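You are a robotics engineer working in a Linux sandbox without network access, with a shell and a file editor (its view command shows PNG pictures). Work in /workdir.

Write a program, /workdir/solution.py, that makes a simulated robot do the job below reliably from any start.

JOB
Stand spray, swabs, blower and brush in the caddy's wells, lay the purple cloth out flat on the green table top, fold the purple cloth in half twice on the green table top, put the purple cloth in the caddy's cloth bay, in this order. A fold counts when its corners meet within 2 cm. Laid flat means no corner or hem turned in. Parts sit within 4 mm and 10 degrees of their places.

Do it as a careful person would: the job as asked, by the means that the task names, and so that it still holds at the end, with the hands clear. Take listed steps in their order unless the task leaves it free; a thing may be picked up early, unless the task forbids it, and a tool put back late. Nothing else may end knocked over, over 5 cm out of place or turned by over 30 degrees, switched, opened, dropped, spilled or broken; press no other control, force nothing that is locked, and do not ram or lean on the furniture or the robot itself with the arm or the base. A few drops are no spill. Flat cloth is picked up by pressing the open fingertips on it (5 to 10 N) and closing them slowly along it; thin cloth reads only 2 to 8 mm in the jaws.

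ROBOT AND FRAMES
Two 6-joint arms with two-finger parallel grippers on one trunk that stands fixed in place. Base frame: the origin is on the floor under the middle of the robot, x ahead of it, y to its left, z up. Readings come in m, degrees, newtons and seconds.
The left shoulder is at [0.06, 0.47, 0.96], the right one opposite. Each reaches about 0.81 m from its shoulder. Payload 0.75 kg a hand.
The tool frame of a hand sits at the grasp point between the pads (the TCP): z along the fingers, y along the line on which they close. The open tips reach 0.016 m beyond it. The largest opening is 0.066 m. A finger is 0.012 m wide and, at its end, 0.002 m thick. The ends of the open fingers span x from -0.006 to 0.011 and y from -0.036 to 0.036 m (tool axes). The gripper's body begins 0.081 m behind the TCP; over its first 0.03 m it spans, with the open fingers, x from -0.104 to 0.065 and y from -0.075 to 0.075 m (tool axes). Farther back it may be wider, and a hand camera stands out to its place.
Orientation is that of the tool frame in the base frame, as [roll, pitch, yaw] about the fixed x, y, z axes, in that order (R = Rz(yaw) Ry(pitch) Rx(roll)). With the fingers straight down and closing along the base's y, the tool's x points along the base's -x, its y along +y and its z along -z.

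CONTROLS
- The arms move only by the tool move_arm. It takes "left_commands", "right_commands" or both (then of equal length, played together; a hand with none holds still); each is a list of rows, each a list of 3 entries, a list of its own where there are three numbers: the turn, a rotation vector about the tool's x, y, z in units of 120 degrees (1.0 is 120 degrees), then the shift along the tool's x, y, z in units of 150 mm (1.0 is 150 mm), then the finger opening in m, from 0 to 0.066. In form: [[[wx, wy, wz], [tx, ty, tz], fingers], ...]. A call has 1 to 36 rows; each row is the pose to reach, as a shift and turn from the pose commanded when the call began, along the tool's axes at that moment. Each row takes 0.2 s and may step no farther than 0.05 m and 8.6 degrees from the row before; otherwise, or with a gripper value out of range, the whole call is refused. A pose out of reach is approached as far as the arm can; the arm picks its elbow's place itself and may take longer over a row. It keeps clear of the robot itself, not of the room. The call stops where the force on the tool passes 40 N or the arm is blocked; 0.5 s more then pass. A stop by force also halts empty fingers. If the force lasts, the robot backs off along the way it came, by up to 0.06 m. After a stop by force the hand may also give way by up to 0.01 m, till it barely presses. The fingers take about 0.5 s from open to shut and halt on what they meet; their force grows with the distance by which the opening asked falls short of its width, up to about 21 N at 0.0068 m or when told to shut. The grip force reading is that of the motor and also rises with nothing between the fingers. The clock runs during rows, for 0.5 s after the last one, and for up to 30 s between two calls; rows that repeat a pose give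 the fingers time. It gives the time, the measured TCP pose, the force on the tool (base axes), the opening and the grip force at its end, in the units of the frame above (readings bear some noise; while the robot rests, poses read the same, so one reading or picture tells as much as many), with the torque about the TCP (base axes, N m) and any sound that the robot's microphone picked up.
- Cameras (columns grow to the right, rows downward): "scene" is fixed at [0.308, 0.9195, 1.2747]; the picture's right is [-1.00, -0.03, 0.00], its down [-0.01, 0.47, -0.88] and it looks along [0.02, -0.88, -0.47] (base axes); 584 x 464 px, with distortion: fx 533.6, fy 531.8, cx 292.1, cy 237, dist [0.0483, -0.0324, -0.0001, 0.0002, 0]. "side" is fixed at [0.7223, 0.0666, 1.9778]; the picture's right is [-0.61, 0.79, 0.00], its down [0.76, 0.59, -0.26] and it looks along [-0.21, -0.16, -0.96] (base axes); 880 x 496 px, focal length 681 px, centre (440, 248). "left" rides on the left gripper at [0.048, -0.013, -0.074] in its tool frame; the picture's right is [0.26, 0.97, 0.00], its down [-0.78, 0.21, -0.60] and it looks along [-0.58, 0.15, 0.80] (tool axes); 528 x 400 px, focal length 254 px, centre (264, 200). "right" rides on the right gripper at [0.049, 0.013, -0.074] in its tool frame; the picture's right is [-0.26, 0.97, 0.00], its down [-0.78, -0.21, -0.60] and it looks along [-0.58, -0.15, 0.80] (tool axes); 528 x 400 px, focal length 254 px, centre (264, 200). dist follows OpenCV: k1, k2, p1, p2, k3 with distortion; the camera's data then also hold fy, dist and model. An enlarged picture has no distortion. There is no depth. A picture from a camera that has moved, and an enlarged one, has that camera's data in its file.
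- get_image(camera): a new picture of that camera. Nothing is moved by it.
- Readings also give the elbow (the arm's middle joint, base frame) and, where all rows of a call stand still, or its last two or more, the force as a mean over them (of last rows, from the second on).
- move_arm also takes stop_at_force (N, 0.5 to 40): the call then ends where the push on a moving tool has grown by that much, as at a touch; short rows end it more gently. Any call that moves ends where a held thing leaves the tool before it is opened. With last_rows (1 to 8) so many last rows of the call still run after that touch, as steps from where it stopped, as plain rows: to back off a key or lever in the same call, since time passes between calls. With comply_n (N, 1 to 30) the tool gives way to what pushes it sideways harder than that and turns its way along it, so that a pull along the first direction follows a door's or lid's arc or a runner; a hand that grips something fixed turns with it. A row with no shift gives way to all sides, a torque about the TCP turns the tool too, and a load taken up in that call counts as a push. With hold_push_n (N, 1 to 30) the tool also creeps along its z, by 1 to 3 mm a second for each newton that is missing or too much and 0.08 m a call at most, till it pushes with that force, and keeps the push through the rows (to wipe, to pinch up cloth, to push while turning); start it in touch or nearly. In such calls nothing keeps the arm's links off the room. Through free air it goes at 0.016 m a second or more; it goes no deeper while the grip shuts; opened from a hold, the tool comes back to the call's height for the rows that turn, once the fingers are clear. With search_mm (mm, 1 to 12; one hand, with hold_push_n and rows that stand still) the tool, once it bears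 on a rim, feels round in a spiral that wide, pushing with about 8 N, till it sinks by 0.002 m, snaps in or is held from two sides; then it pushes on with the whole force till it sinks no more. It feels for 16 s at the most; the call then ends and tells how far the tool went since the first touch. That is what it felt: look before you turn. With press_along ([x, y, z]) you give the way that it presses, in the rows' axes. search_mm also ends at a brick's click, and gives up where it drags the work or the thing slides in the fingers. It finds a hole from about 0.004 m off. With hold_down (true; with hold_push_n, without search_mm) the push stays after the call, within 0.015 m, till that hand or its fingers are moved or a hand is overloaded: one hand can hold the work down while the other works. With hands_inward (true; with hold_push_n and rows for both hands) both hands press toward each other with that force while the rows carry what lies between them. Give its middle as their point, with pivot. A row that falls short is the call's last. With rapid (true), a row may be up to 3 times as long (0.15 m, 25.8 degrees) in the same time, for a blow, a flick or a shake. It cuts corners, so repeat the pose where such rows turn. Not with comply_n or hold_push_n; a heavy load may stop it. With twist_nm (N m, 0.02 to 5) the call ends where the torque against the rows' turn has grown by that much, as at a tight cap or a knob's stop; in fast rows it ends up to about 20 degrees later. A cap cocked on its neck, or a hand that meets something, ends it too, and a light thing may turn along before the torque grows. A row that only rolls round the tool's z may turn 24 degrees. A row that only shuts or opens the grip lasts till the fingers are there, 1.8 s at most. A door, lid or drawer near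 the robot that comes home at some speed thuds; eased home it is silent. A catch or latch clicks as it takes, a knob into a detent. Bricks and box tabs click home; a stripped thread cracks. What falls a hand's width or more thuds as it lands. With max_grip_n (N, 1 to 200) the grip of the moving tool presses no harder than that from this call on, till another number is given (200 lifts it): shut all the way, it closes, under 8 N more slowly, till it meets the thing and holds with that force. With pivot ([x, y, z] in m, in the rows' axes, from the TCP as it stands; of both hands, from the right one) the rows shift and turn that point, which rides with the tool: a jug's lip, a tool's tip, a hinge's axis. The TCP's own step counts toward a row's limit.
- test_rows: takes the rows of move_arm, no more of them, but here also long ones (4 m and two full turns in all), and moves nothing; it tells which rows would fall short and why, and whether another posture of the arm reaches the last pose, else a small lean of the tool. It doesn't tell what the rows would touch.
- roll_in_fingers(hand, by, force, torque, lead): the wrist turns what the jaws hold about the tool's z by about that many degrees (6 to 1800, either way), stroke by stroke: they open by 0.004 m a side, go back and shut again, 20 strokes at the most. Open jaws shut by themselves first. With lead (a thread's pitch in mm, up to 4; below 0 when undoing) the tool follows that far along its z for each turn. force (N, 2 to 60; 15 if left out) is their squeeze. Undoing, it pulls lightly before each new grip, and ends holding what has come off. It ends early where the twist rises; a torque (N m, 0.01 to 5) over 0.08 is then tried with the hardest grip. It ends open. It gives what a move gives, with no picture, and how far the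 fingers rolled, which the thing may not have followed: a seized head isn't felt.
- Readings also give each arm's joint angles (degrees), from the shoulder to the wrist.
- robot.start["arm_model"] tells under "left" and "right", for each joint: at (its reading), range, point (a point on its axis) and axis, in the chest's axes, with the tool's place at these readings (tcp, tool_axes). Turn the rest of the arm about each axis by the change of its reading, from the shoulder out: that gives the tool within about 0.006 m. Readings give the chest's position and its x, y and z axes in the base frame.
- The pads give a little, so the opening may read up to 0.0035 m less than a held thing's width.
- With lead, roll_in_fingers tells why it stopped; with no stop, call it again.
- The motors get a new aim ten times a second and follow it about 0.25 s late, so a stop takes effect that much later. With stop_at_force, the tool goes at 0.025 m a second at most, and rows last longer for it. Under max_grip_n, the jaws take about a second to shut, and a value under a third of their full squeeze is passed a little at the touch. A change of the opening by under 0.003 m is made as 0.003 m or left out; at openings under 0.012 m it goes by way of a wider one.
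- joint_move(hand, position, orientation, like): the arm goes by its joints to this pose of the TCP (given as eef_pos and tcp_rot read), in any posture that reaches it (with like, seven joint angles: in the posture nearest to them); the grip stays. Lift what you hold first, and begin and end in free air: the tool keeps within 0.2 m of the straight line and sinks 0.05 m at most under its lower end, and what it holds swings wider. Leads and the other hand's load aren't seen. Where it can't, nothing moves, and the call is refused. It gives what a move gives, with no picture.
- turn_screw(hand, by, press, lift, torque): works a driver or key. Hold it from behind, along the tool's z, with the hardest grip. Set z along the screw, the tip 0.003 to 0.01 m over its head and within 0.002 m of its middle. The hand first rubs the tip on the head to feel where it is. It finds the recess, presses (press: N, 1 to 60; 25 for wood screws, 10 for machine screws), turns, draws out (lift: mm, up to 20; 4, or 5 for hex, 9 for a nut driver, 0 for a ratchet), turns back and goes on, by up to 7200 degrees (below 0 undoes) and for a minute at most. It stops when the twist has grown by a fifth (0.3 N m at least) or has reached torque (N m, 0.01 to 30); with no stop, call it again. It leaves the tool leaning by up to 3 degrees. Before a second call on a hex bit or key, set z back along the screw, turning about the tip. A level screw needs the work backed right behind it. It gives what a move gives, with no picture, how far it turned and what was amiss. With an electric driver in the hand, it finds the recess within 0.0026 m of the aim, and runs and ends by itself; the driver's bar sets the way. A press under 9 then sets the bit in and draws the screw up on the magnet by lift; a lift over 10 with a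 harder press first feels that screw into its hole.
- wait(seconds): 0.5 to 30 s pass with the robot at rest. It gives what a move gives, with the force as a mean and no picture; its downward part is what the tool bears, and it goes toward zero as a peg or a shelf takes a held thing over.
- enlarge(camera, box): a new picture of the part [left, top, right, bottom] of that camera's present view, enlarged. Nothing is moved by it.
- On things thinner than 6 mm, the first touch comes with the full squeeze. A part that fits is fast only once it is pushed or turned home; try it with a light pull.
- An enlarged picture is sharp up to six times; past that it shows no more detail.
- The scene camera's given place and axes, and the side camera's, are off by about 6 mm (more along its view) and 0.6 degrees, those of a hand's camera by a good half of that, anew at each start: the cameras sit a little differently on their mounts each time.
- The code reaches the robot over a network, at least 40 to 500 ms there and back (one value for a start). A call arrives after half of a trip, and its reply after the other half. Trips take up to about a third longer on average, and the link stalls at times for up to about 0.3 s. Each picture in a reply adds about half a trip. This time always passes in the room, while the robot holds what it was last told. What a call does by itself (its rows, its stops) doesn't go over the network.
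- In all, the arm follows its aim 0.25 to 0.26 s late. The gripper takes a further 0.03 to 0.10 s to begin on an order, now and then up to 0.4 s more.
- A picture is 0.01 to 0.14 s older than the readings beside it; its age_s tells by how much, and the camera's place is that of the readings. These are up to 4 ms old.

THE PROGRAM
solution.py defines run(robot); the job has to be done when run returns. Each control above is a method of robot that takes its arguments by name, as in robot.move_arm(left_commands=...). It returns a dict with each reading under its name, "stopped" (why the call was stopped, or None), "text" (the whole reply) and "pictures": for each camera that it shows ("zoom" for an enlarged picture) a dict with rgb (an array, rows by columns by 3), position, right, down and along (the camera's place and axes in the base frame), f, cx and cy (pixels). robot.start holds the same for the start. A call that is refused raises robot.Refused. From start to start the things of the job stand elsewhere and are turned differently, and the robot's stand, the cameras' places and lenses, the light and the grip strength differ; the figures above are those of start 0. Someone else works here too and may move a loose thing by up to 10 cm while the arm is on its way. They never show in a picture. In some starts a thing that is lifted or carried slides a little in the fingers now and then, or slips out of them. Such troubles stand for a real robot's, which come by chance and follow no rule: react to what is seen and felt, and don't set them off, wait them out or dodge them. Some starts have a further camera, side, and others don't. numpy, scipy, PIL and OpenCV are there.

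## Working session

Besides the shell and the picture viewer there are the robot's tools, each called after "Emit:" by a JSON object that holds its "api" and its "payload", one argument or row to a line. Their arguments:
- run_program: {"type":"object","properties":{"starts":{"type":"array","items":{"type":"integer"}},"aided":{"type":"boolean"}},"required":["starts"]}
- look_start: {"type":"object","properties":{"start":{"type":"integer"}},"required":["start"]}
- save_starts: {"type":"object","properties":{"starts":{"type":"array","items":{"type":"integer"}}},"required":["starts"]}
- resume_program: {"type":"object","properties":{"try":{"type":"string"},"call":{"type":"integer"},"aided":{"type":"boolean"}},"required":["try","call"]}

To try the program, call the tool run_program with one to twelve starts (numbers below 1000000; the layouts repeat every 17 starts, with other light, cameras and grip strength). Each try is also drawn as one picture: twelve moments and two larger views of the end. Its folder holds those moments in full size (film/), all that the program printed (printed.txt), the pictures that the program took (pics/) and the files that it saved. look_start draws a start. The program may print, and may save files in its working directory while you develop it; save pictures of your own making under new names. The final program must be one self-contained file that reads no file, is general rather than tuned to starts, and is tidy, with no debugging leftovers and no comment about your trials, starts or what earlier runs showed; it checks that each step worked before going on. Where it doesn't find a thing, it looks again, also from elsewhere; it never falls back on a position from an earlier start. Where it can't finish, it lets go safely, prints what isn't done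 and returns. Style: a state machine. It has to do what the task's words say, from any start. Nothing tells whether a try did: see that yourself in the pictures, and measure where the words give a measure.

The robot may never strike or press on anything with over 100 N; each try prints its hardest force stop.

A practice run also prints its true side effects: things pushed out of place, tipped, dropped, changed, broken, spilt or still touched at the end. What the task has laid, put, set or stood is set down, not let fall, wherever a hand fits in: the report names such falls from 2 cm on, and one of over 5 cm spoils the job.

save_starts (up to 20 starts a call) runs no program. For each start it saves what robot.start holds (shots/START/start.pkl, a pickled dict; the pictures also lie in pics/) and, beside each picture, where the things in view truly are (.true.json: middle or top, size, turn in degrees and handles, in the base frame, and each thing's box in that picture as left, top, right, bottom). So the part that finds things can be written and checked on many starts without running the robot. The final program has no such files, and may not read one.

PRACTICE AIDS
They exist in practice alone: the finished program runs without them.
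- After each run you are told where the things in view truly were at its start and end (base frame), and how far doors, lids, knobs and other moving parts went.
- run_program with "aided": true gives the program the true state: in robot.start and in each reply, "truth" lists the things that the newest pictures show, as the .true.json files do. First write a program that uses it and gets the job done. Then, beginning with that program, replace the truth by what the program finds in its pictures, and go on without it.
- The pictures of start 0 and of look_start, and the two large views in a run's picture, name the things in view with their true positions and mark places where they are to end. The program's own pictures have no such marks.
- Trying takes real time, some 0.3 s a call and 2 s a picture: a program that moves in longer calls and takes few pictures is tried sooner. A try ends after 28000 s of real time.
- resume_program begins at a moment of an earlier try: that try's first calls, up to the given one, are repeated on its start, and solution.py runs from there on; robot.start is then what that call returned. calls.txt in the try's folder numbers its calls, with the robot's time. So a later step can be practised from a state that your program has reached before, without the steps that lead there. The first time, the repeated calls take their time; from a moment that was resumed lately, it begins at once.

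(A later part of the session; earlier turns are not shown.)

```bash
cd /workdir && cat src/e_clothsight.py src/f_cloth.py
```

```text
# ------------------------------------------------------------------ seeing the cloth

CLOTH_Z = TABLE_Z + 0.002
CLOTH_SIDE = 0.303


def purpleness(view):
    """Near 1 on the cloth, 0 off it, passing through one half at its edge."""
    r, g, b, _ = shares(view.rgb * (view.balance / view.balance.mean()), 0.6)
    near = ndimage.binary_dilation(ndimage.binary_opening((b - g > 0.05) & (r - g > 0.015)), iterations=4)
    return np.clip(0.5 + ((r + b) / 2 - g - 0.01) / 0.08, 0, 1) * near


class Corner:
    """A point of the cloth's outline that sticks out."""

    def __init__(self, tip, inward, angle, quality):
        self.tip, self.inward, self.angle, self.quality = tip, inward, angle, quality

    def inside(self, depth):
        return self.tip + depth * self.inward


class Footprint:
    """Where the cloth lies: the part of a level plane that no view shows bare."""

    def __init__(self, views, middle, half, cell=0.001, z=CLOTH_Z):
        self.cell, self.origin, self.z = cell, np.asarray(middle)[:2] - half, z
        steps = np.arange(int(2 * half / cell)) * cell
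        grid = np.stack(np.broadcast_arrays(self.origin[0] + steps[None], self.origin[1] + steps[:, None], z), -1)
        self.layers = np.array([view.sample(purpleness(view), grid) for view in views])
        self.seen = np.array([view.sample(~view.hidden, grid) > 0.99 for view in views])
        self.pictures = [view.sample(view.rgb, grid) for view in views]
        self.known = self.seen.any(0)
        level = np.where(self.seen, self.layers, 1).min(0) * self.known
        labels, count = ndimage.label(ndimage.binary_closing(level > 0.5, iterations=2))
        sizes = np.bincount(labels.ravel())[1:]
        self.mask = ndimage.binary_fill_holes(labels == 1 + sizes.argmax()) if count else labels > 0
        self.area = self.mask.sum() * cell ** 2
        self.found = self.area > 3e-4
        if self.found:
            contour = max(cv2.findContours(np.uint8(self.mask), cv2.RETR_EXTERNAL, cv2.CHAIN_APPROX_NONE)[0], key=len)
            self.outline = self.evenly(self.origin + contour[:, 0] * cell)
            self.middle = self.origin + np.array(ndimage.center_of_mass(self.mask))[::-1] * cell

    @staticmethod
    def evenly(points):
        """The closed line again, counter-clockwise, with a point every millimetre."""
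        points = ndimage.gaussian_filter1d(points, 1.0, axis=0, mode="wrap")
        if cv2.contourArea(np.float32(points), True) < 0:
            points = points[::-1]
        points = np.r_[points, points[:1]]
        length = np.r_[0, np.cumsum(np.linalg.norm(np.diff(points, axis=0), axis=1))]
        marks = np.arange(0, length[-1], 0.001)
        return np.c_[np.interp(marks, length, points[:, 0]), np.interp(marks, length, points[:, 1])]

    def read(self, image, points):
        cells = (np.asarray(points, float) - self.origin) / self.cell
        return ndimage.map_coordinates(np.asarray(image, np.float32), [cells[..., 1], cells[..., 0]], order=1)

    @property
    def whole(self):
        """Whether the outline runs everywhere against something that was seen."""
        return self.read(ndimage.binary_erosion(self.known, iterations=3), self.outline).mean() > 0.995

    def normals(self):
        along = np.roll(self.outline, -5, 0) - np.roll(self.outline, 5, 0)
        return np.c_[along[:, 1], -along[:, 0]] / np.maximum(np.linalg.norm(along, axis=1, keepdims=True), 1e-9)

    def blur(self):
        """For each point of the outline, how far the views disagree on it. They agree only at the table's level."""
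        strips = self.outline[:, None] + np.arange(-0.003, 0.015, 0.001)[:, None] * self.normals[:, None]
        widths = np.array([self.read(layer, strips).sum(1) * 0.001 for layer in self.layers])
        seen = np.array([self.read(seen, strips).min(1) > 0.5 for seen in self.seen])
        spread = np.where(seen, widths, 0).max(0) - np.where(seen, widths, 1).min(0)
        return ndimage.median_filter(np.maximum(spread, 0), 9, mode="wrap")

    def index(self, point):
        return int(np.linalg.norm(self.outline - point, axis=1).argmin())

    def stretch_between(self, a, b):
        """The indices of the outline from a to b, counter-clockwise."""
        first, count = self.index(a), len(self.outline)
        return (first + np.arange((self.index(b) - first) % count + 1)) % count

    def extreme(self, way):
        """The point that sticks out farthest in a direction, as a corner."""
        tip = self.outline[(self.outline @ way).argmax()]
        match = min(self.corners, key=lambda corner: norm(corner.tip - tip), default=None)
        if match and norm(match.tip - tip) < 0.02:
            return match
        i = self.index(tip)
        return Corner(tip, unit(self.outline.take([i - 30, i + 30], 0, mode="wrap").mean(0) - tip), 140, 0.0)

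    def corners(self, leg=22):
        """The points that stick out, the likeliest true corner first."""
        line, count = self.outline, len(self.outline)
        before, after = line - np.roll(line, 12, 0), np.roll(line, -12, 0) - line
        bend = np.arctan2(before[:, 0] * after[:, 1] - before[:, 1] * after[:, 0], (before * after).sum(1))
        peaks = np.nonzero((bend > 0.7) & (bend == ndimage.maximum_filter1d(bend, 21, mode="wrap")))[0]
        corners = []
        for i in peaks:
            sides, crooked = [], 0.0
            for sign in (-1, 1):
                points = line[(i + sign * np.arange(4, leg + 1)) % count]
                way = np.linalg.svd(points - points.mean(0))[2][0]
                way *= np.sign(way @ (points[-1] - points[0]))
                crooked = max(crooked, np.std((points - points.mean(0)) @ [way[1], -way[0]]))
                sides.append((points.mean(0), way))
            (p, a), (q, b) = sides
            angle = np.degrees(np.arccos(np.clip(a @ b, -1, 1)))
            if not 30 < angle < 140:
                continue
            tip, inward = p + a * np.linalg.solve(np.c_[a, -b], q - p)[0], unit(a + b)
            blunt = np.linalg.norm(line - tip, axis=1).min()
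            corner = Corner(tip, inward, angle, 0.0)
            corner.blunt, corner.crooked = blunt, crooked
            corner.raised, corner.uneven = self.raised(tip, a, b), self.uneven(tip, a, b)
            corner.quality = float(np.exp(-0.5 * (((angle - 90) / 12) ** 2 + (max(blunt - 0.002, 0) / 0.002) ** 2
                                                  + (crooked / 0.0012) ** 2 + (corner.raised / 0.004) ** 2
                                                  + (corner.uneven / 0.08) ** 2)))
            corners.append(corner)
        return sorted(corners, key=lambda c: -c.quality)

    def raised(self, tip, a, b):
        """How much the views disagree about a corner's two edges: they agree only at the table's level."""
        worst = 0.0
        for along, other in ((a, b), (b, a)):
            out = -unit(other - along * (other @ along))
            strip = tip + np.arange(0.002, 0.02, 0.002)[:, None, None] * along + np.arange(-0.003, 0.015, 0.001)[:, None] * out
            widths = [self.read(layer, strip).sum(1).mean() * 0.001
                      for layer, seen in zip(self.layers, self.seen) if self.read(seen, strip).min() > 0.5]
            if widths:
                worst = max(worst, np.ptp(widths))
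        return worst

    def uneven(self, tip, a, b):
        """How much the shade varies within a corner; a single flat layer is evenly lit."""
        u, v = np.meshgrid(*[np.arange(0.004, 0.024, 0.001)] * 2)
        patch = tip + u[..., None] * a + v[..., None] * b
        shades = [self.read(cv2.GaussianBlur(picture[..., 1], (0, 0), 1.0), patch)
                  for picture, seen in zip(self.pictures, self.seen) if self.read(seen, patch).min() > 0.5]
        return float(np.median([s.std() / (s.mean() + 5) for s in shades])) if shades else 0.1
# ------------------------------------------------------------------ handling the cloth

class ClothHands:
    """What the hands can do with cloth: look at it, pinch, drag, smooth and carry it."""

    GAP = 0.04      # the opening with which cloth is pinched
    WAYS = np.array([unit(at(direction(a), z)) for a in range(0, 360, 15) for z in (-0.7, 0.0, 0.7)])

    def __init__(self, site):
        self.site, self.rig, self.arms = site, site.rig, site.arms
        self.middle = None      # where the cloth was last

    # ---- looking

    def overhead(self, hand, target, aside, height):
        """A pose from which the hand's camera looks down on the target between the open fingers."""
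        arm = self.arms[hand]
        line = arm.mount.R @ unit([0, 0.2, 1])
        for h in np.arange(height, 0.2, -0.04):
            eye = at(target + aside * h, TABLE_Z + h)
            for yaw in (150, 120, 90, -90, -120, -150, 0):
                R = hand_axes(arm.bearing(eye) + yaw)
                R = swing(R @ line, at(target, TABLE_Z) - eye) @ R
                pose = Pose(eye - R @ arm.mount.p, R)
                if self.site.allows(hand, pose):
                    return pose
        return None

    def locate(self):
        """A rough footprint from one picture: from over the cloth's last place, else from anywhere."""
        table = self.site.table
        centre = (table.low + table.high) / 2
        places = [centre + (0, dy) for dy in (-0.14, -0.32, 0.05)]
        for place in places if self.middle is None else [self.middle] + places:
            for _ in range(3):
                pose = self.overhead("right", place, np.array([-0.35, 0.0]), 0.5)
                if pose is None:
                    break
                self.site.travel("right", pose, opening=OPEN)
                rough = Footprint([self.site.look("right")], place, 0.42, cell=0.003)
                if not rough.found:
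                    break
                if norm(rough.middle - place) < 0.07:
                    return rough
                place = rough.middle
        raise Trouble("the cloth is not to be seen")

    def scan(self):
        """The cloth's footprint, from three sides."""
        self.site.use("right")
        rough = self.locate()
        rim = rough.outline[::20] + 0.025 * rough.normals[::20]
        rim = np.c_[rim, np.full(len(rim), CLOTH_Z)]
        reach = np.linalg.norm(rim[:, :2] - rough.middle, axis=1).max()
        views = [self.site.look("right", rim)]
        for side in (300, 60):
            pose = self.overhead("right", rough.middle, 0.27 * direction(side) - (0.06, 0), np.clip(2.2 * reach, 0.36, 0.5))
            if pose:
                self.site.travel("right", pose)
                views.append(self.site.look("right", rim))
        cloth = Footprint(views, rough.middle, reach + 0.02)
        DEV.scanned(self.site, cloth, views)  # DEV
        if not cloth.found:
            raise Trouble("the cloth is not to be seen")
        self.middle = cloth.middle
        return cloth

    # ---- poses

    def fits(self, hand, pose):
        skin = pose.point(hand_skin(self.GAP))
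        body = skin[hand_skin(self.GAP)[:, 2] < -0.05]
        return (body[:, 2].min() > TABLE_Z + 0.012 and self.site.room(body) > 0.008 and self.site.room(skin) > 0.003
                and self.site.allows(hand, pose))

    def apart(self, a, b):
        """Whether the two hands have room beside each other in these poses."""
        a, b = (pose.point(hand_skin(self.GAP)) @ self.WAYS.T for pose in (a, b))
        return (b.min(0) - a.max(0)).max() > 0.012

    def levels(self, hand, places, yaw):
        """The axes with which both fingertips can be pressed on all of these places, the steepest first."""
        for lean in (0, 10, -10, 20, -20, 30, -30, 37, 43):
            R = hand_axes(yaw, lean)
            poses = [tip_pose(at(place, TABLE_Z + 0.005), R) for place in places]
            if all(self.fits(hand, pose) and self.site.allows(hand, pose.shifted(-0.017 * UP), pose.shifted(0.04 * UP))
                   for pose in poses):
                yield R

    def level(self, hand, places, *yaws):
        """The first of the `levels` for any of these yaws, or None."""
        return next((R for yaw in yaws for R in self.levels(hand, places, yaw)), None)

    def aloft(self, hand, tip, yaw, tilt=0.0, toward=0.0):
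        """The steepest pose with the fingertips at a point in the air, or as near to it as they get."""
        arm = self.arms[hand]
        upright = hand_axes(yaw, tilt, toward)
        way = at(direction(arm.bearing(tip) - 90), 0)
        poses = [tip_pose(tip, turn(np.radians(lean) * way) @ upright) for lean in np.arange(0, 81 - tilt, 5)]
        return next((pose for pose in poses if self.site.allows(hand, pose)), arm.drawn_in(poses[-1]))

    def both_aloft(self, tips, yaws):
        line = heading(tips[1] - tips[0])
        for tilt in (0, 15, 30, 45):
            poses = [self.aloft(hand, tips[i], yaws[i], tilt, line + 180 * i) for i, hand in enumerate(HANDS)]
            if self.apart(*poses):
                break
        return poses

    def pinches(self, hand, corner, yaw, leeway=90):
        """Ways to pinch a corner with about this yaw or its opposite, the best first: (cost, pose on the table)."""
        options = []
        for d in range(-180, 180, 15):
            x, y = direction(yaw + d), direction(yaw + d + 90)
            place = corner.tip + sum(hem * (0.005 + (self.GAP / 2 + 0.002) * abs(y @ hem) + 0.006 * abs(x @ hem))
                                     for hem in (direction(heading(corner.inward) + side) for side in (-45, 45)))
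            wrist = wrap(yaw + d - self.arms[hand].bearing(place))
            if abs(wrap(d, 180)) <= leeway:
                options.append(((wrap(d, 180) / 20) ** 2 + (wrist / 150) ** 2, yaw + d, place))
        for cost, way, place in sorted(options, key=lambda option: option[0]):
            for R in self.levels(hand, [place], way):
                yield cost + (1 - R[2, 2] ** 2) * 2, tip_pose(at(place, TABLE_Z), R)

    # ---- one hand

    def pressing(self, hand, rows, push):
        """Plays rows of (level shift, opening) while the fingertips press on the table."""
        arm = self.arms[hand]
        reply = self.rig.send({hand: [(arm.aim.shifted(at(shift, 0)), opening) for shift, opening in rows]},
                              hold_push_n=push, press_along=(-UP @ arm.aim.R).tolist())
        if reply["stopped"]:
            raise Trouble(f"the {hand} hand was stopped on the cloth ({reply['stopped']})")

    def touch(self, hand, pose, opening, push):
        arm, low = self.arms[hand], pose.shifted(0.009 * UP)
        self.site.travel(hand, low.shifted(0.04 * UP), opening=opening, height=TABLE_Z + 0.1)
        arm.aim = arm.read
        self.site.move(hand, low, step=0.02)
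        self.rig.settle(hand, low, tries=1)
        self.pressing(hand, [((0, 0), opening)] * 6, push)

    def rise(self, hand, by):
        arm = self.arms[hand]
        self.rig.go(hand, arm.drawn_in(self.rig.aimed(hand).shifted(by * UP)), step=0.025)
        arm.aim = arm.read

    def holds(self, hand):
        return self.arms[hand].opening == 0 and self.arms[hand].width > 0.0012

    def pinch(self, hand, pose, inward):
        """Pinches up the cloth at a pose on the table; if that fails, a little farther in."""
        for deeper in (0.0, 0.004, 0.012):
            self.touch(hand, pose.shifted(at(deeper * inward, 0)), self.GAP, 8)
            self.pressing(hand, [((0, 0), opening) for opening in np.linspace(self.GAP, 0, 4)[1:]], 8)
            self.rise(hand, 0.04)
            DEV.show("   pinch", hand, pose.tip[:2].round(3), "yaw %.0f lean %.0f" % (lean_and_yaw(pose.R)[1], np.degrees(norm(lean_and_yaw(pose.R)[0]))), self.arms[hand].width)  # DEV
            if self.holds(hand):
                return
        raise Trouble(f"the {hand} hand got no hold of the cloth")

    def unpinch(self, hand, still=(0, 0)):
        """Lets go while pressing, which spreads the pleat again. The jaw toward `still` stays in place."""
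        jaw = self.arms[hand].pose.R[:2, 1]
        away = -jaw * np.clip(2 * jaw @ still, -1, 1)
        self.pressing(hand, [((0, 0), 0.0)] * 6, 6)
        self.pressing(hand, [(away * w / 2, w) for w in (0.014, 0.024, 0.034, 0.044, 0.044)], 6)
        self.rise(hand, 0.07)

    def pressable(self, places, *yaws):
        """A hand that can press on these places, and its axes; the right one if it can."""
        for hand in HANDS[::-1]:
            ordered = sorted(yaws, key=lambda yaw: abs(wrap(yaw - self.arms[hand].bearing(places[0]))))
            R = self.level(hand, places, *ordered)
            if R is not None:
                self.site.use(hand)
                return hand, R
        raise Trouble("no hand gets to that part of the cloth")

    def drag(self, start, end):
        """Presses on the cloth with shut fingers and slides that spot over the table."""
        hand, R = self.pressable([start, end], *range(0, 360, 30))
        self.touch(hand, tip_pose(at(start, TABLE_Z), R), 0.0, 3)
        count = int(norm(end - start) / 0.01) + 1
        self.pressing(hand, [((end - start) * (i + 1) / count, 0.0) for i in range(count)], 3)
        self.rise(hand, 0.06)

    def smooth(self, place, outward):
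        """One fingertip pins the cloth at a place while the other sweeps outward just over it."""
        hand, R = self.pressable([place, place + OPEN * outward], heading(outward) + 90, heading(outward) - 90)
        self.touch(hand, tip_pose(at(place, TABLE_Z), turn(np.radians(3) * np.cross(at(outward, 0), UP)) @ R), 0.0, 4)
        self.pressing(hand, [(outward * w / 2, w) for w in np.r_[np.linspace(0, OPEN, 9)[1:], OPEN]], 4)
        self.rise(hand, 0.06)

    # ---- both hands

    def together(self, pairs, step=0.03, **options):
        """Takes both hands, with the cloth, through pairs of poses."""
        stopped = self.rig.follow({hand: [pair[i] for pair in pairs] for i, hand in enumerate(HANDS)}, step, **options)
        if stopped or not all(map(self.holds, HANDS)):
            raise Trouble(f"the cloth was not carried to the end ({stopped or 'it slipped out'})")

    def span(self):
        return norm(self.arms["left"].pose.tip - self.arms["right"].pose.tip)

    def stretch(self):
        """Draws the right hand away from the left until the cloth between them is taut. Returns their distance."""
        arm = self.arms["right"]
        for _ in range(7):
            was, away = self.span(), unit(arm.pose.tip - self.arms["left"].pose.tip)
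            self.rig.send({"right": [(arm.aim, 0.0)] * 14}, hold_push_n=2, press_along=(away @ arm.aim.R).tolist())
            if self.span() < was + 0.02:
                break
        DEV.show("   stretch %.3f %.3f" % (was, self.span()))  # DEV
        for arm in self.arms.values():
            arm.aim = arm.read
        return self.span()
```

```bash
cd /workdir && cat src/g_spread.py src/h_fold.py src/z_job.py src/dev.py exp/r.py
```

```text
# ------------------------------------------------------------------ laying the cloth out flat

class Spreader:
    """Opens the cloth by hanging it from two corners and laying it down, then smooths it."""

    def __init__(self, hands):
        self.hands, self.site, self.arms = hands, hands.site, hands.arms
        self.moved = None       # where a corner has just been brought for the left hand

    @property
    def home(self):
        """Where the cloth's near left corner belongs: by the table's near edge, clear of the caddy."""
        caddy = self.site.caddy.pose.p[1] - Caddy.HALF[1]
        return np.array([max(self.site.table.low[0] + 0.022, Site.STAND_X + 0.075), caddy - 0.05])

    def choose_pair(self, cloth):
        """Two points of the outline, for the left and the right hand, that most likely are the ends of one hem."""
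        points = {tuple(c.tip): c for c in cloth.corners if c.quality > 0.1}
        for way in range(0, 360, 20):
            corner = cloth.extreme(direction(way))
            if all(norm(corner.tip - tip) > 0.02 for tip in points):
                points[tuple(corner.tip)] = corner
        hull = cloth.outline[::10]
        longest = np.linalg.norm(hull[:, None] - hull, axis=2).max()
        shoulder, options = self.arms["left"].shoulder[:2], []
        for a, b in itertools.permutations(points.values(), 2):
            length, between = norm(a.tip - b.tip), cloth.stretch_between(a.tip, b.tip)
            if not 0.09 < length < CLOTH_SIDE + 0.03 or len(between) > len(cloth.outline) / 2:
                continue
            hem = np.sum(cloth.blur[between] < 0.003) * 0.001 if len(between) < 350 else 0.0
            score = a.quality + b.quality + 2 * (hem / CLOTH_SIDE) ** 2 + 4 * min(length, 0.17)
            score += 0.4 * sum(norm(c.tip - cloth.middle) for c in (a, b)) / longest * 2
            if length > 0.82 * longest and hem < 0.7 * length:
                score -= 2
            left, right = sorted((a, b), key=lambda corner: norm(corner.tip - shoulder))
            score -= 4 * max(norm(left.tip - shoulder) - 0.68, 0)
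            if self.moved is not None and norm(left.tip - self.moved) < 0.05:
                score += 2
            options.append((score, left, right))
        return [option[1:] for option in sorted(options, key=lambda option: -option[0])]

    def plan_pinches(self, left, right):
        """Poses in which the hands take two corners and can then bring them in line; or None."""
        line = heading(right.tip - left.tip)
        choices = [[(cost, pose) for cost, pose in itertools.islice(self.hands.pinches(hand, corner, line, 45), 24)
                    if self.turns_freely(hand, pose, wrap(-90 - line))] for hand, corner in zip(HANDS, (left, right))]
        pairs = sorted(itertools.product(*choices), key=lambda pair: pair[0][0] + pair[1][0])
        return next(((a, b) for (_, a), (_, b) in pairs if self.hands.apart(a.shifted(0.02 * UP), b)), None)

    def turns_freely(self, hand, pose, by):
        """Whether the wrist can turn by so much on the way to where the cloth is laid."""
        arm, yaw = self.arms[hand], lean_and_yaw(pose.R)[1]
        yaw = arm.bearing(pose.tip) + wrap(yaw - arm.bearing(pose.tip)) + by
        side = self.home - (0, 0.28 * (hand == "right"))
        return all(abs(yaw - arm.bearing(side + (x, 0))) < 155 for x in (0.04, 0.3))

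    def bring_to_left(self, cloth, corner):
        """The right hand takes a corner to where the left can pinch it."""
        hands, goal = self.hands, self.home + (0.05, -0.02)
        inward = unit(cloth.middle - goal)
        for _, pose in hands.pinches("right", corner, heading(corner.inward)):
            yaw = lean_and_yaw(pose.R)[1]
            end_yaw = yaw + wrap(heading(inward) - heading(corner.inward))
            start, end = pose.tip[:2], goal + norm(pose.tip[:2] - corner.tip) * inward
            bearing = self.arms["right"].bearing(start)
            R = hands.level("right", [end], end_yaw)
            if R is not None and abs(wrap(yaw - bearing) + end_yaw - yaw) < 150:
                break
        else:
            raise Trouble("the right hand cannot fetch the cloth")
        hands.pinch("right", pose, corner.inward)
        height = TABLE_Z + min(0.1, 0.03 + 0.4 * norm(end - start))
        self.site.move("right", hands.aloft("right", at(start, height), yaw),
                       hands.aloft("right", at(end + 0.07 * inward, height), end_yaw),
                       tip_pose(at(end, TABLE_Z + 0.02), R), tip_pose(at(end, TABLE_Z + 0.009), R), step=0.03)
        hands.unpinch("right")
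        self.moved = goal

    def hang(self, left, right, poses):
        """Lifts the cloth by two corners and stretches it. Returns the hands' yaws and their distance."""
        hands = self.hands
        self.site.travel("right", hands.aloft("right", at(self.home + (0.1, -0.33), TABLE_Z + 0.25), 0))
        for hand, corner, pose in zip(HANDS, (left, right), poses):
            hands.pinch(hand, pose, corner.inward)
        a, b = (self.arms[hand].pose.tip[:2] for hand in HANDS)
        yaws, by = np.array([lean_and_yaw(pose.R)[1] for pose in poses]), wrap(-90 - heading(b - a))
        goal, way = self.home + (0.14, -0.02), []
        for share, height in ((0.05, 0.1), (0.3, 0.2), (0.65, 0.29), (1, 0.33)):
            tip = at(a + share * (goal - a), TABLE_Z + height)
            line = at(direction(heading(b - a) + share * by), 0) * min(norm(b - a), 0.26)
            way.append(hands.both_aloft((tip, tip + line), yaws + share * by))
        hands.together(way)
        return yaws + by, hands.stretch() - 0.004

    def lay(self, yaws, span, overturned):
        """Swings the hanging cloth out and lays it down toward the robot."""
        hands = self.hands

        def tips(x, height):
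            return [at(self.home + (x, -0.015 - aside), TABLE_Z + height) for aside in (0, span)]

        ends = [[tip_pose(tip, R) for R in hands.levels(hand, [tip[:2]], yaw)]
                for hand, tip, yaw in zip(HANDS, tips(0.045, 0.012), yaws)]
        end = next((pair for pair in itertools.product(*ends) if hands.apart(*pair)), None)
        pressed = end is not None and not overturned
        end = end or hands.both_aloft(tips(0.045, 0.02), yaws)
        hands.together([hands.both_aloft(tips(0.15, 0.33), yaws)], rest=5)
        DEV.snap("hang", "scene")  # DEV
        hands.together([hands.both_aloft(tips(x, height), yaws) for x, height in
                        ((0.22, 0.33), (0.29, 0.32), (0.29, 0.28), (0.22, 0.2), (0.14, 0.12), (0.08, 0.06))],
                       step=0.14, rapid=True)
        hands.together([[pose.shifted(0.015 * UP) for pose in end], end])
        DEV.snap("laid")  # DEV
        if pressed:
            for hand in HANDS:
                hands.unpinch(hand, (1, 0))
        else:
            self.site.rig.set_fingers(dict.fromkeys(HANDS, 0.02), rows=2)
            for hand in HANDS:
                hands.rise(hand, 0.08)
        hands.middle, self.moved = self.home + (0.15, -0.15), None
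        return [pose.tip[:2] for pose in end]

    def open_out(self, cloth):
        """One step toward an open cloth: fetches a corner for the left hand, or hangs and lays the cloth."""
        for left, right in self.choose_pair(cloth)[:6]:
            poses = self.plan_pinches(left, right)
            DEV.show("   pair", DEV.which(self.site, left), DEV.which(self.site, right), poses is not None)  # DEV
            if poses:
                along, across = right.tip - left.tip, cloth.middle - left.tip
                overturned = along[0] * across[1] - along[1] * across[0] < 0
                yaws, span = self.hang(left, right, poses)
                return self.lay(yaws, span, overturned), overturned
            if norm(left.tip - self.home) > 0.11:
                return self.bring_to_left(cloth, left)
        raise Trouble("no two corners of the cloth can be taken")
# ------------------------------------------------------------------ folding the cloth

class Folder:
    """Folds the cloth: hangs it up, lays its lower half away from the robot and its upper half back on top."""

    FLAP = 0.045    # from the inner jaw to the hem

    def __init__(self, spreader):
        self.spreader, self.hands, self.site, self.arms = spreader, spreader.hands, spreader.site, spreader.arms

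    def fold(self, left, right, poses):
        hands = self.hands
        yaws, span = self.spreader.hang(left, right, poses)
        hem = self.spreader.home + (0.03, -0.02)

        def tips(x, height):
            return [at(hem + (x, -aside), TABLE_Z + height) for aside in (0, span)]

        hands.together([hands.both_aloft(tips(0.0, 0.31), yaws)], rest=5)
        DEV.snap("hang", "scene")  # DEV
        hands.together([hands.both_aloft(tips(x, height), yaws) for x, height in
                        ((-0.03, 0.29), (0.03, 0.235), (0.1, 0.17), (0.16, 0.115))], step=0.045)
        DEV.snap("half"); DEV.snap("half", "scene"); [DEV.save("half_" + h, self.site.look(h).rgb) for h in HANDS]  # DEV
        T = tcorners(self.site); T = T[np.argsort(T[:, 2])[:len(T) // 2]]; T = T[np.argsort(-T[:, 1])]  # DEV
        marks = [T[0, :2] + (self.FLAP, -0.013), T[-1, :2] + (self.FLAP, 0.013)]  # DEV
        ends = [[tip_pose(at(mark, TABLE_Z + 0.014), R) for R in hands.levels(hand, [mark], yaw)]
                for hand, mark, yaw in zip(HANDS, marks, yaws)]
        end = next((pair for pair in itertools.product(*ends) if hands.apart(*pair)), None)
        hands.together([[pose.shifted([dx, 0, dz]) for pose in end] for dx, dz in ((0.065, 0.08), (0.025, 0.05), (0.005, 0.02), (0, 0))], step=0.02)
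        DEV.snap("over")  # DEV
        for hand in HANDS:
            hands.unpinch(hand, (1, 0))
# ------------------------------------------------------------------ the job

class Job:
    """The state machine. Each state is a method that returns the next state, or None at the end."""

    def __init__(self, robot):
        self.site = Site(Rig(robot))
        self.stocker = Stocker(self.site)
        self.name = self.near = None    # the thing that is being put away, and where it was last
        self.visits = collections.Counter()

    def count(self, what, limit):
        """Gives up when the same thing has been tried too often."""
        self.visits[what] += 1
        if self.visits[what] > limit:
            raise GiveUp(f"too many tries to {what}")

    def run(self, state):
        while state:
            DEV.show(state.__name__, self.name, "call", DEV.calls, "t", DEV.time)  # DEV
            try:
                state = state()
            except Trouble as trouble:
                print("trouble:", trouble)
                state = self.recover

    def survey(self):
        self.site.survey()
        self.stocker.take_stock()
        return self.next_thing

    def next_thing(self):
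        self.name = next((name for name in SHAPES if name not in self.stocker.seated), None)
        if self.name is None:
            return self.cloth
        self.near = None
        return self.pick if self.name in self.site.things else self.seek

    def seek(self):
        self.count(f"find the {self.name}", 8)
        self.stocker.seek(self.name, self.near)
        return self.pick

    def pick(self):
        self.count(f"pick up the {self.name}", 9)
        thing = self.site.things[self.name]
        self.near = thing.along(0.04)
        hand, grasp = self.stocker.plan_pick(thing)
        DEV.show("   grasp", hand, "yaw %.0f lean %.0f" % (lean_and_yaw(grasp.R)[1], np.degrees(norm(lean_and_yaw(grasp.R)[0]))))  # DEV
        return self.seat if self.stocker.pick(hand, self.name, grasp) else self.seek

    def seat(self):
        stocker = self.stocker
        for _ in range(2):
            goal = stocker.fit_to_seat(stocker.hand, stocker.held)
            if goal is None:
                break
            stocker.carry(goal)
            if stocker.seat():
                stocker.let_go()
                return self.check_seat
        return self.set_aside

    def check_seat(self):
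        stocker, well = self.stocker, self.site.caddy.well(self.name)
        if stocker.is_seated(self.name, self.site.look("left")) or stocker.is_seated(self.name, stocker.glance(well)):
            stocker.seated.append(self.name)
            return self.next_thing
        self.near = well
        return self.seek

    def set_aside(self):
        """Puts the held thing down where it can be taken with a better grasp."""
        stocker = self.stocker
        near = self.site.arms[stocker.hand].pose.p
        goal = (stocker.fit_to_stand(stocker.hand, stocker.held, near)
                or stocker.fit_to_lay(stocker.hand, stocker.held, near))
        if goal is None:
            raise GiveUp(f"there is no place to put the {self.name} down")
        self.near = goal.p
        stocker.set_down(goal)
        return self.seek

    def recover(self):
        """After a stop or a loss: goes on from what the hand now holds."""
        self.count("recover", 25)
        stocker = self.stocker
        if self.site.table is None:
            return self.survey
        if stocker.hand and self.site.arms[stocker.hand].width > 0.003:
            stocker.feel_and_see()
            stocker.lift(0.06)
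            return self.seat
        if stocker.hand:
            self.near = self.site.arms[stocker.hand].pose.p
            stocker.hand = stocker.held = None
        for hand, arm in self.site.arms.items():
            if arm.pose.tip[2] < Site.SAFE_Z - 0.02:
                self.site.rig.go(hand, arm.drawn_in(stocker.backed_off(self.site.rig.aimed(hand), 0.12)), step=0.025)
        return self.seek

    def cloth(self):
        self.site.park("left")
        DEV.keep("state", dev_state(self.site))  # DEV
        return None
import pickle as _pickle, base64 as _b64, zlib as _zlib
np.set_printoptions(precision=4, suppress=True, linewidth=220)
class _Dev:
    def __init__(s): s.calls=0; s.time=0; s.truth={}; s.n=0; s.log=[]; s.t=0
    def attach(s, robot):
        s.robot=robot; s.fixed=None
        for t in robot.start.get('truth',[]): s.truth[t['name']]=t
    def show(s,*a): print(*a, flush=True)
    def snap(s, tag, cam='side', centre=None, half=0.33):
        p=s.fixed.get(cam)
        if p is None: return
        v=View(dict(p,rgb=np.zeros((1,1,3),'u1'))); H,W=p['shape']
        c=np.array(centre if centre is not None else s.centre)
        q=v.project(np.array([c+[a*half*.75,b*half*.75,z] for a in(-1,1) for b in(-1,1) for z in ((0,) if cam=='side' else (0,.3))]))
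        lo=np.clip(q.min(0),0,[W,H]); hi=np.clip(q.max(0),0,[W,H])
        r=s.robot.enlarge(camera=cam,box=[int(lo[0]),int(lo[1]),int(hi[0]),int(hi[1])])
        for t in r.get('truth',[]): s.truth[t['name']]=t
        z=View(r['pictures']['zoom']); im=z.rgb
        if cam=='side':
            g=np.linspace(half,-half,440); im=z.sample(im,np.stack(np.broadcast_arrays(c[0]+g[:,None],c[1]+g[None],.745),-1))
        else: im=cv2.resize(im,(556,440))
        s.save(tag,im)
        t=s.truth.get('purple cloth')
        if t and 'truth' in r: print('  snap',s.n-1,tag,np.array(t['own_corners']).tolist(),t['lies_open'],t['top_z'],{k:v for k,v in t.items() if k not in('name','centre','corners','top_z','own_corners','lies_open','box')})
    def save(s,tag,im):
        cv2.imwrite('d%03d_%s.png'%(s.n,tag),np.clip(im,0,255).astype('u1')[...,::-1] if im.ndim==3 else np.clip(im,0,255).astype('u1')); s.n+=1
    def view(s,tag,v,**extra):
        d=dict(png=cv2.imencode('.png',v.rgb)[1],p=v.pose.p,R=v.pose.R,f=v.f,centre=v.centre,hidden=np.packbits(v.hidden),truth=dict(s.truth),**extra)
        if hasattr(v,'hand'): d.update(hp=v.hand.p,hR=v.hand.R,q=v.q,width=v.width,arm=v.arm.name,rp=v.read.p,rR=v.read.R,balance=getattr(v,'balance',None))
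        s.t+=1; s.keep('v%03d_%s'%(s.t,tag),d)
    def keep(s,name,obj):
        open(name+'.pkl','wb').write(_pickle.dumps(obj))
DEV=_Dev()
def dev_state(site):
    st=site.rig.robot.start if not hasattr(site,'start0') else site.start0
    st0={k:v for k,v in st.items() if k not in('pictures','text')}; st0['pictures']={c:dict({k:v for k,v in p.items() if k!='rgb'},shape=p['rgb'].shape[:2] if 'shape' not in p else p['shape'],rgb=np.zeros((1,1,3),'u1')) for c,p in st['pictures'].items()}
    return dict(start=st0,errors={h:a.errors for h,a in site.arms.items()},caddy=site.caddy.place,table=(site.table.low,site.table.high),fingers={h:np.packbits(m) for h,m in site.fingers.items()},balance=site.balance)
def dev_site(robot):
    """A surveyed Site: from the embedded state when resuming, else by surveying."""
    DEV.attach(robot)
    if STATE is None or robot.start.get('time_s',1)==0:
        DEV.fixed={c:dict({k:v for k,v in p.items() if k!='rgb'},shape=p['rgb'].shape[:2]) for c,p in robot.start['pictures'].items()}
        site=Site(Rig(robot)); site.survey(); DEV.keep('state',dev_state(site))
    else:
        here=np.array(robot.get_image(camera='scene')['pictures']['scene']['position']); now=robot.start
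        S=min(_pickle.loads(_zlib.decompress(_b64.b64decode(STATE))),key=lambda S:norm(S['start']['pictures']['scene']['position']-here))
        for h in HANDS: S['start']['pictures'][h]['rgb']=np.zeros((400,528,3),'u1')
        class _R: start=S['start']
        rig=Rig(_R); rig.robot=robot
        if 'left_eef_pos' not in now: now=robot.wait(seconds=.5)
        rig.note(now); site=Site(rig); site.start0=S['start']; DEV.fixed=S['start']['pictures']
        for h,a in rig.arms.items():
            a.errors=S['errors'][h]; a.aim=a.read; a.opening=OPEN if a.width>.06 else (0.0 if now[h+'_finger_force']>3 or a.width<.008 else a.width)
            site.fingers[h]=np.unpackbits(S['fingers'][h])[:400*528].reshape(400,528)>0
        site.balance=S.get('balance',site.balance); site.caddy=Caddy(*S['caddy']); site.table=Table.__new__(Table); site.table.low,site.table.high=S['table']; DEV.keep('state',S)
    DEV.centre=np.array([(site.table.low[0]+site.table.high[0])/2-.03,site.caddy.pose.p[1]-.44,.74])
    return site
def load_view(path):
    d=_pickle.load(open(path,'rb')); v=View.__new__(View); v.rgb=cv2.imdecode(d['png'],1); v.pose=Pose(d['p'],d['R']); v.f=d['f']; v.centre=d['centre']
    H,W=v.rgb.shape[:2]; v.hidden=np.unpackbits(d['hidden'])[:H*W].reshape(H,W)>0; v.d=d
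    v.balance=d.get('balance'); v.paints=None
    if 'hp' in d: v.hand=Pose(d['hp'],d['hR']); v.q=d['q']; v.width=d['width']; v.read=Pose(d['rp'],d['rR'])
    return v
def dev_foot(tag,fp,site=None,marks=(),size=440):
    im=np.clip(np.where(fp.seen[0][...,None],fp.pictures[0],np.where(fp.seen[-1][...,None],fp.pictures[-1],fp.pictures[len(fp.pictures)//2]))*1.25,0,255).astype('u1').copy()
    px=lambda p:tuple(np.round((np.asarray(p)[:2]-fp.origin)/fp.cell).astype(int))
    if fp.found:
        for p,b in list(zip(fp.outline,fp.blur))[::2]: cv2.circle(im,px(p),1,(255,255,255) if b<.003 else (255,128,0) if b<.006 else (255,0,0),-1)
    if site is not None and 'purple cloth' in DEV.truth:
        for p in DEV.mine(site,DEV.truth['purple cloth']['own_corners']): cv2.circle(im,px(p),5,(255,255,0),1)
    for a,b in marks: cv2.arrowedLine(im,px(a),px(b),(0,255,255),2,tipLength=.1)
    im=np.ascontiguousarray(im.transpose(1,0,2)[::-1,::-1]); n=im.shape[0]
    for c in (fp.corners if fp.found else []):
        q=n-1-np.array(px(c.tip))[::-1]; cv2.putText(im,'%d'%(c.quality*100),tuple(int(t) for t in q-[6,4]),0,.5,(255,40,40),2 if c.quality>.2 else 1)
    DEV.save(tag,cv2.resize(im,(size,size),interpolation=cv2.INTER_AREA))
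def _mine(site,p):
    if 'yellow cleaning caddy' in DEV.truth: c=DEV.truth['yellow cleaning caddy']['centre']
    else: c=np.round((site.caddy.place[:2]-[0,.04])/.05)*.05+[0,.04]
    return site.caddy.pose.point(np.array(p)-[c[0],c[1],.74])
DEV.mine=_mine; DEV.foot=dev_foot
TN={'spray':'blue spray bottle','swabs':'white swab pot','blower':'red dust blower','brush':'dusting brush'}
class Spy:
    def __init__(s,r): s.r=r; s.start=r.start; s.Refused=r.Refused; s.n=0
    def __getattr__(s,n):
        f=getattr(s.r,n)
        def g(**k):
            o=f(**k); s.n+=1; DEV.calls=s.n
            if isinstance(o,dict):
                for t in o.get('truth',[]) or []: DEV.truth[t['name']]=t
                DEV.time=o.get('time_s',getattr(DEV,'time',0))
                snd=[l for l in o.get('text','').splitlines() if 'sound' in l or 'heard' in l]
                if o.get('stopped') or snd: print('   !!',n,str(o.get('stopped'))[:110],snd)
            return o
        return g
def _things(site,names):
    o=[]
    for n in names:
        t=DEV.truth.get(TN[n]); th=site.things[n]
        o.append('%s %.2f %s'%(n,th.fit,((th.along(th.shape.height/2)-DEV.mine(site,t['centre']))*1e3).round().astype(int) if t else th.foot.round(3)))
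    print('   notice',' | '.join(o))
def _offset(n):
    t=DEV.truth.get(TN[n]); c=DEV.truth.get('yellow cleaning caddy')
    if not t or not c: return ''
    w=Caddy(*c['centre'][:2],np.radians(c['yaw']+90)).well(n)
    return 'true %s %s'%(((np.array(t['centre'])-[0,0,SHAPES[n].height/2]-w)*1e3).round().astype(int),t['tilt'])
DEV.things=_things; DEV.offset=_offset

def _scanned(site,fp,views,tag='scan'):
    for v in views: DEV.view(tag,v,caddy=site.caddy.place,table=(site.table.low,site.table.high))
    t=DEV.truth.get('purple cloth'); DEV.foot(tag,fp,site)
    if not fp.found: print('   scan: nothing'); return
    print('   %s d%03d area %.2f'%(tag,DEV.n-1,fp.area/CLOTH_SIDE**2),'' if fp.whole else 'PART',*([] if not t else ['open',t['lies_open'],(DEV.mine(site,t['own_corners'])*1e3-[0,0,740]).round().astype(int).tolist()]))
def _which(site,c):
    t=DEV.truth.get('purple cloth')
    if not t: return 'q%.2f'%c.quality
    d=np.linalg.norm(DEV.mine(site,t['own_corners'])[:,:2]-c.tip,axis=1); return '#%d+%d q%.2f'%(d.argmin(),d.min()*1e3,c.quality)
DEV.scanned=_scanned; DEV.which=_which
def run(robot):
    robot=Spy(robot); site=dev_site(robot); H=ClothHands(site); S=Spreader(H); F=Folder(S)
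    site.things['brush']=Thing('brush',np.array([.306,.041,.74])); H.middle=np.array([.45,-.14])
    out=direction(145)
    for k in range(3):
        DEV.snap('iron'); T=tcorners(site)[1]
        if T[0]<.325 and T[1]>-.005: break
        H.smooth(T[:2]-(.018 if k==0 else .04)*out,out)
    fp=H.scan(); A=fp.extreme(direction(135)); B=fp.extreme(direction(-135))
    F.fold(A,B,S.plan_pinches(A,B))
    fp=H.scan(); T=tcorners(site)
    for p in (T[T[:,1].argmax()],T[T[:,1].argmin()]): close(site,at(p,TABLE_Z),(0,),'c',d=.22,lean=0,r=.05)
    print('END',DEV.calls)
```

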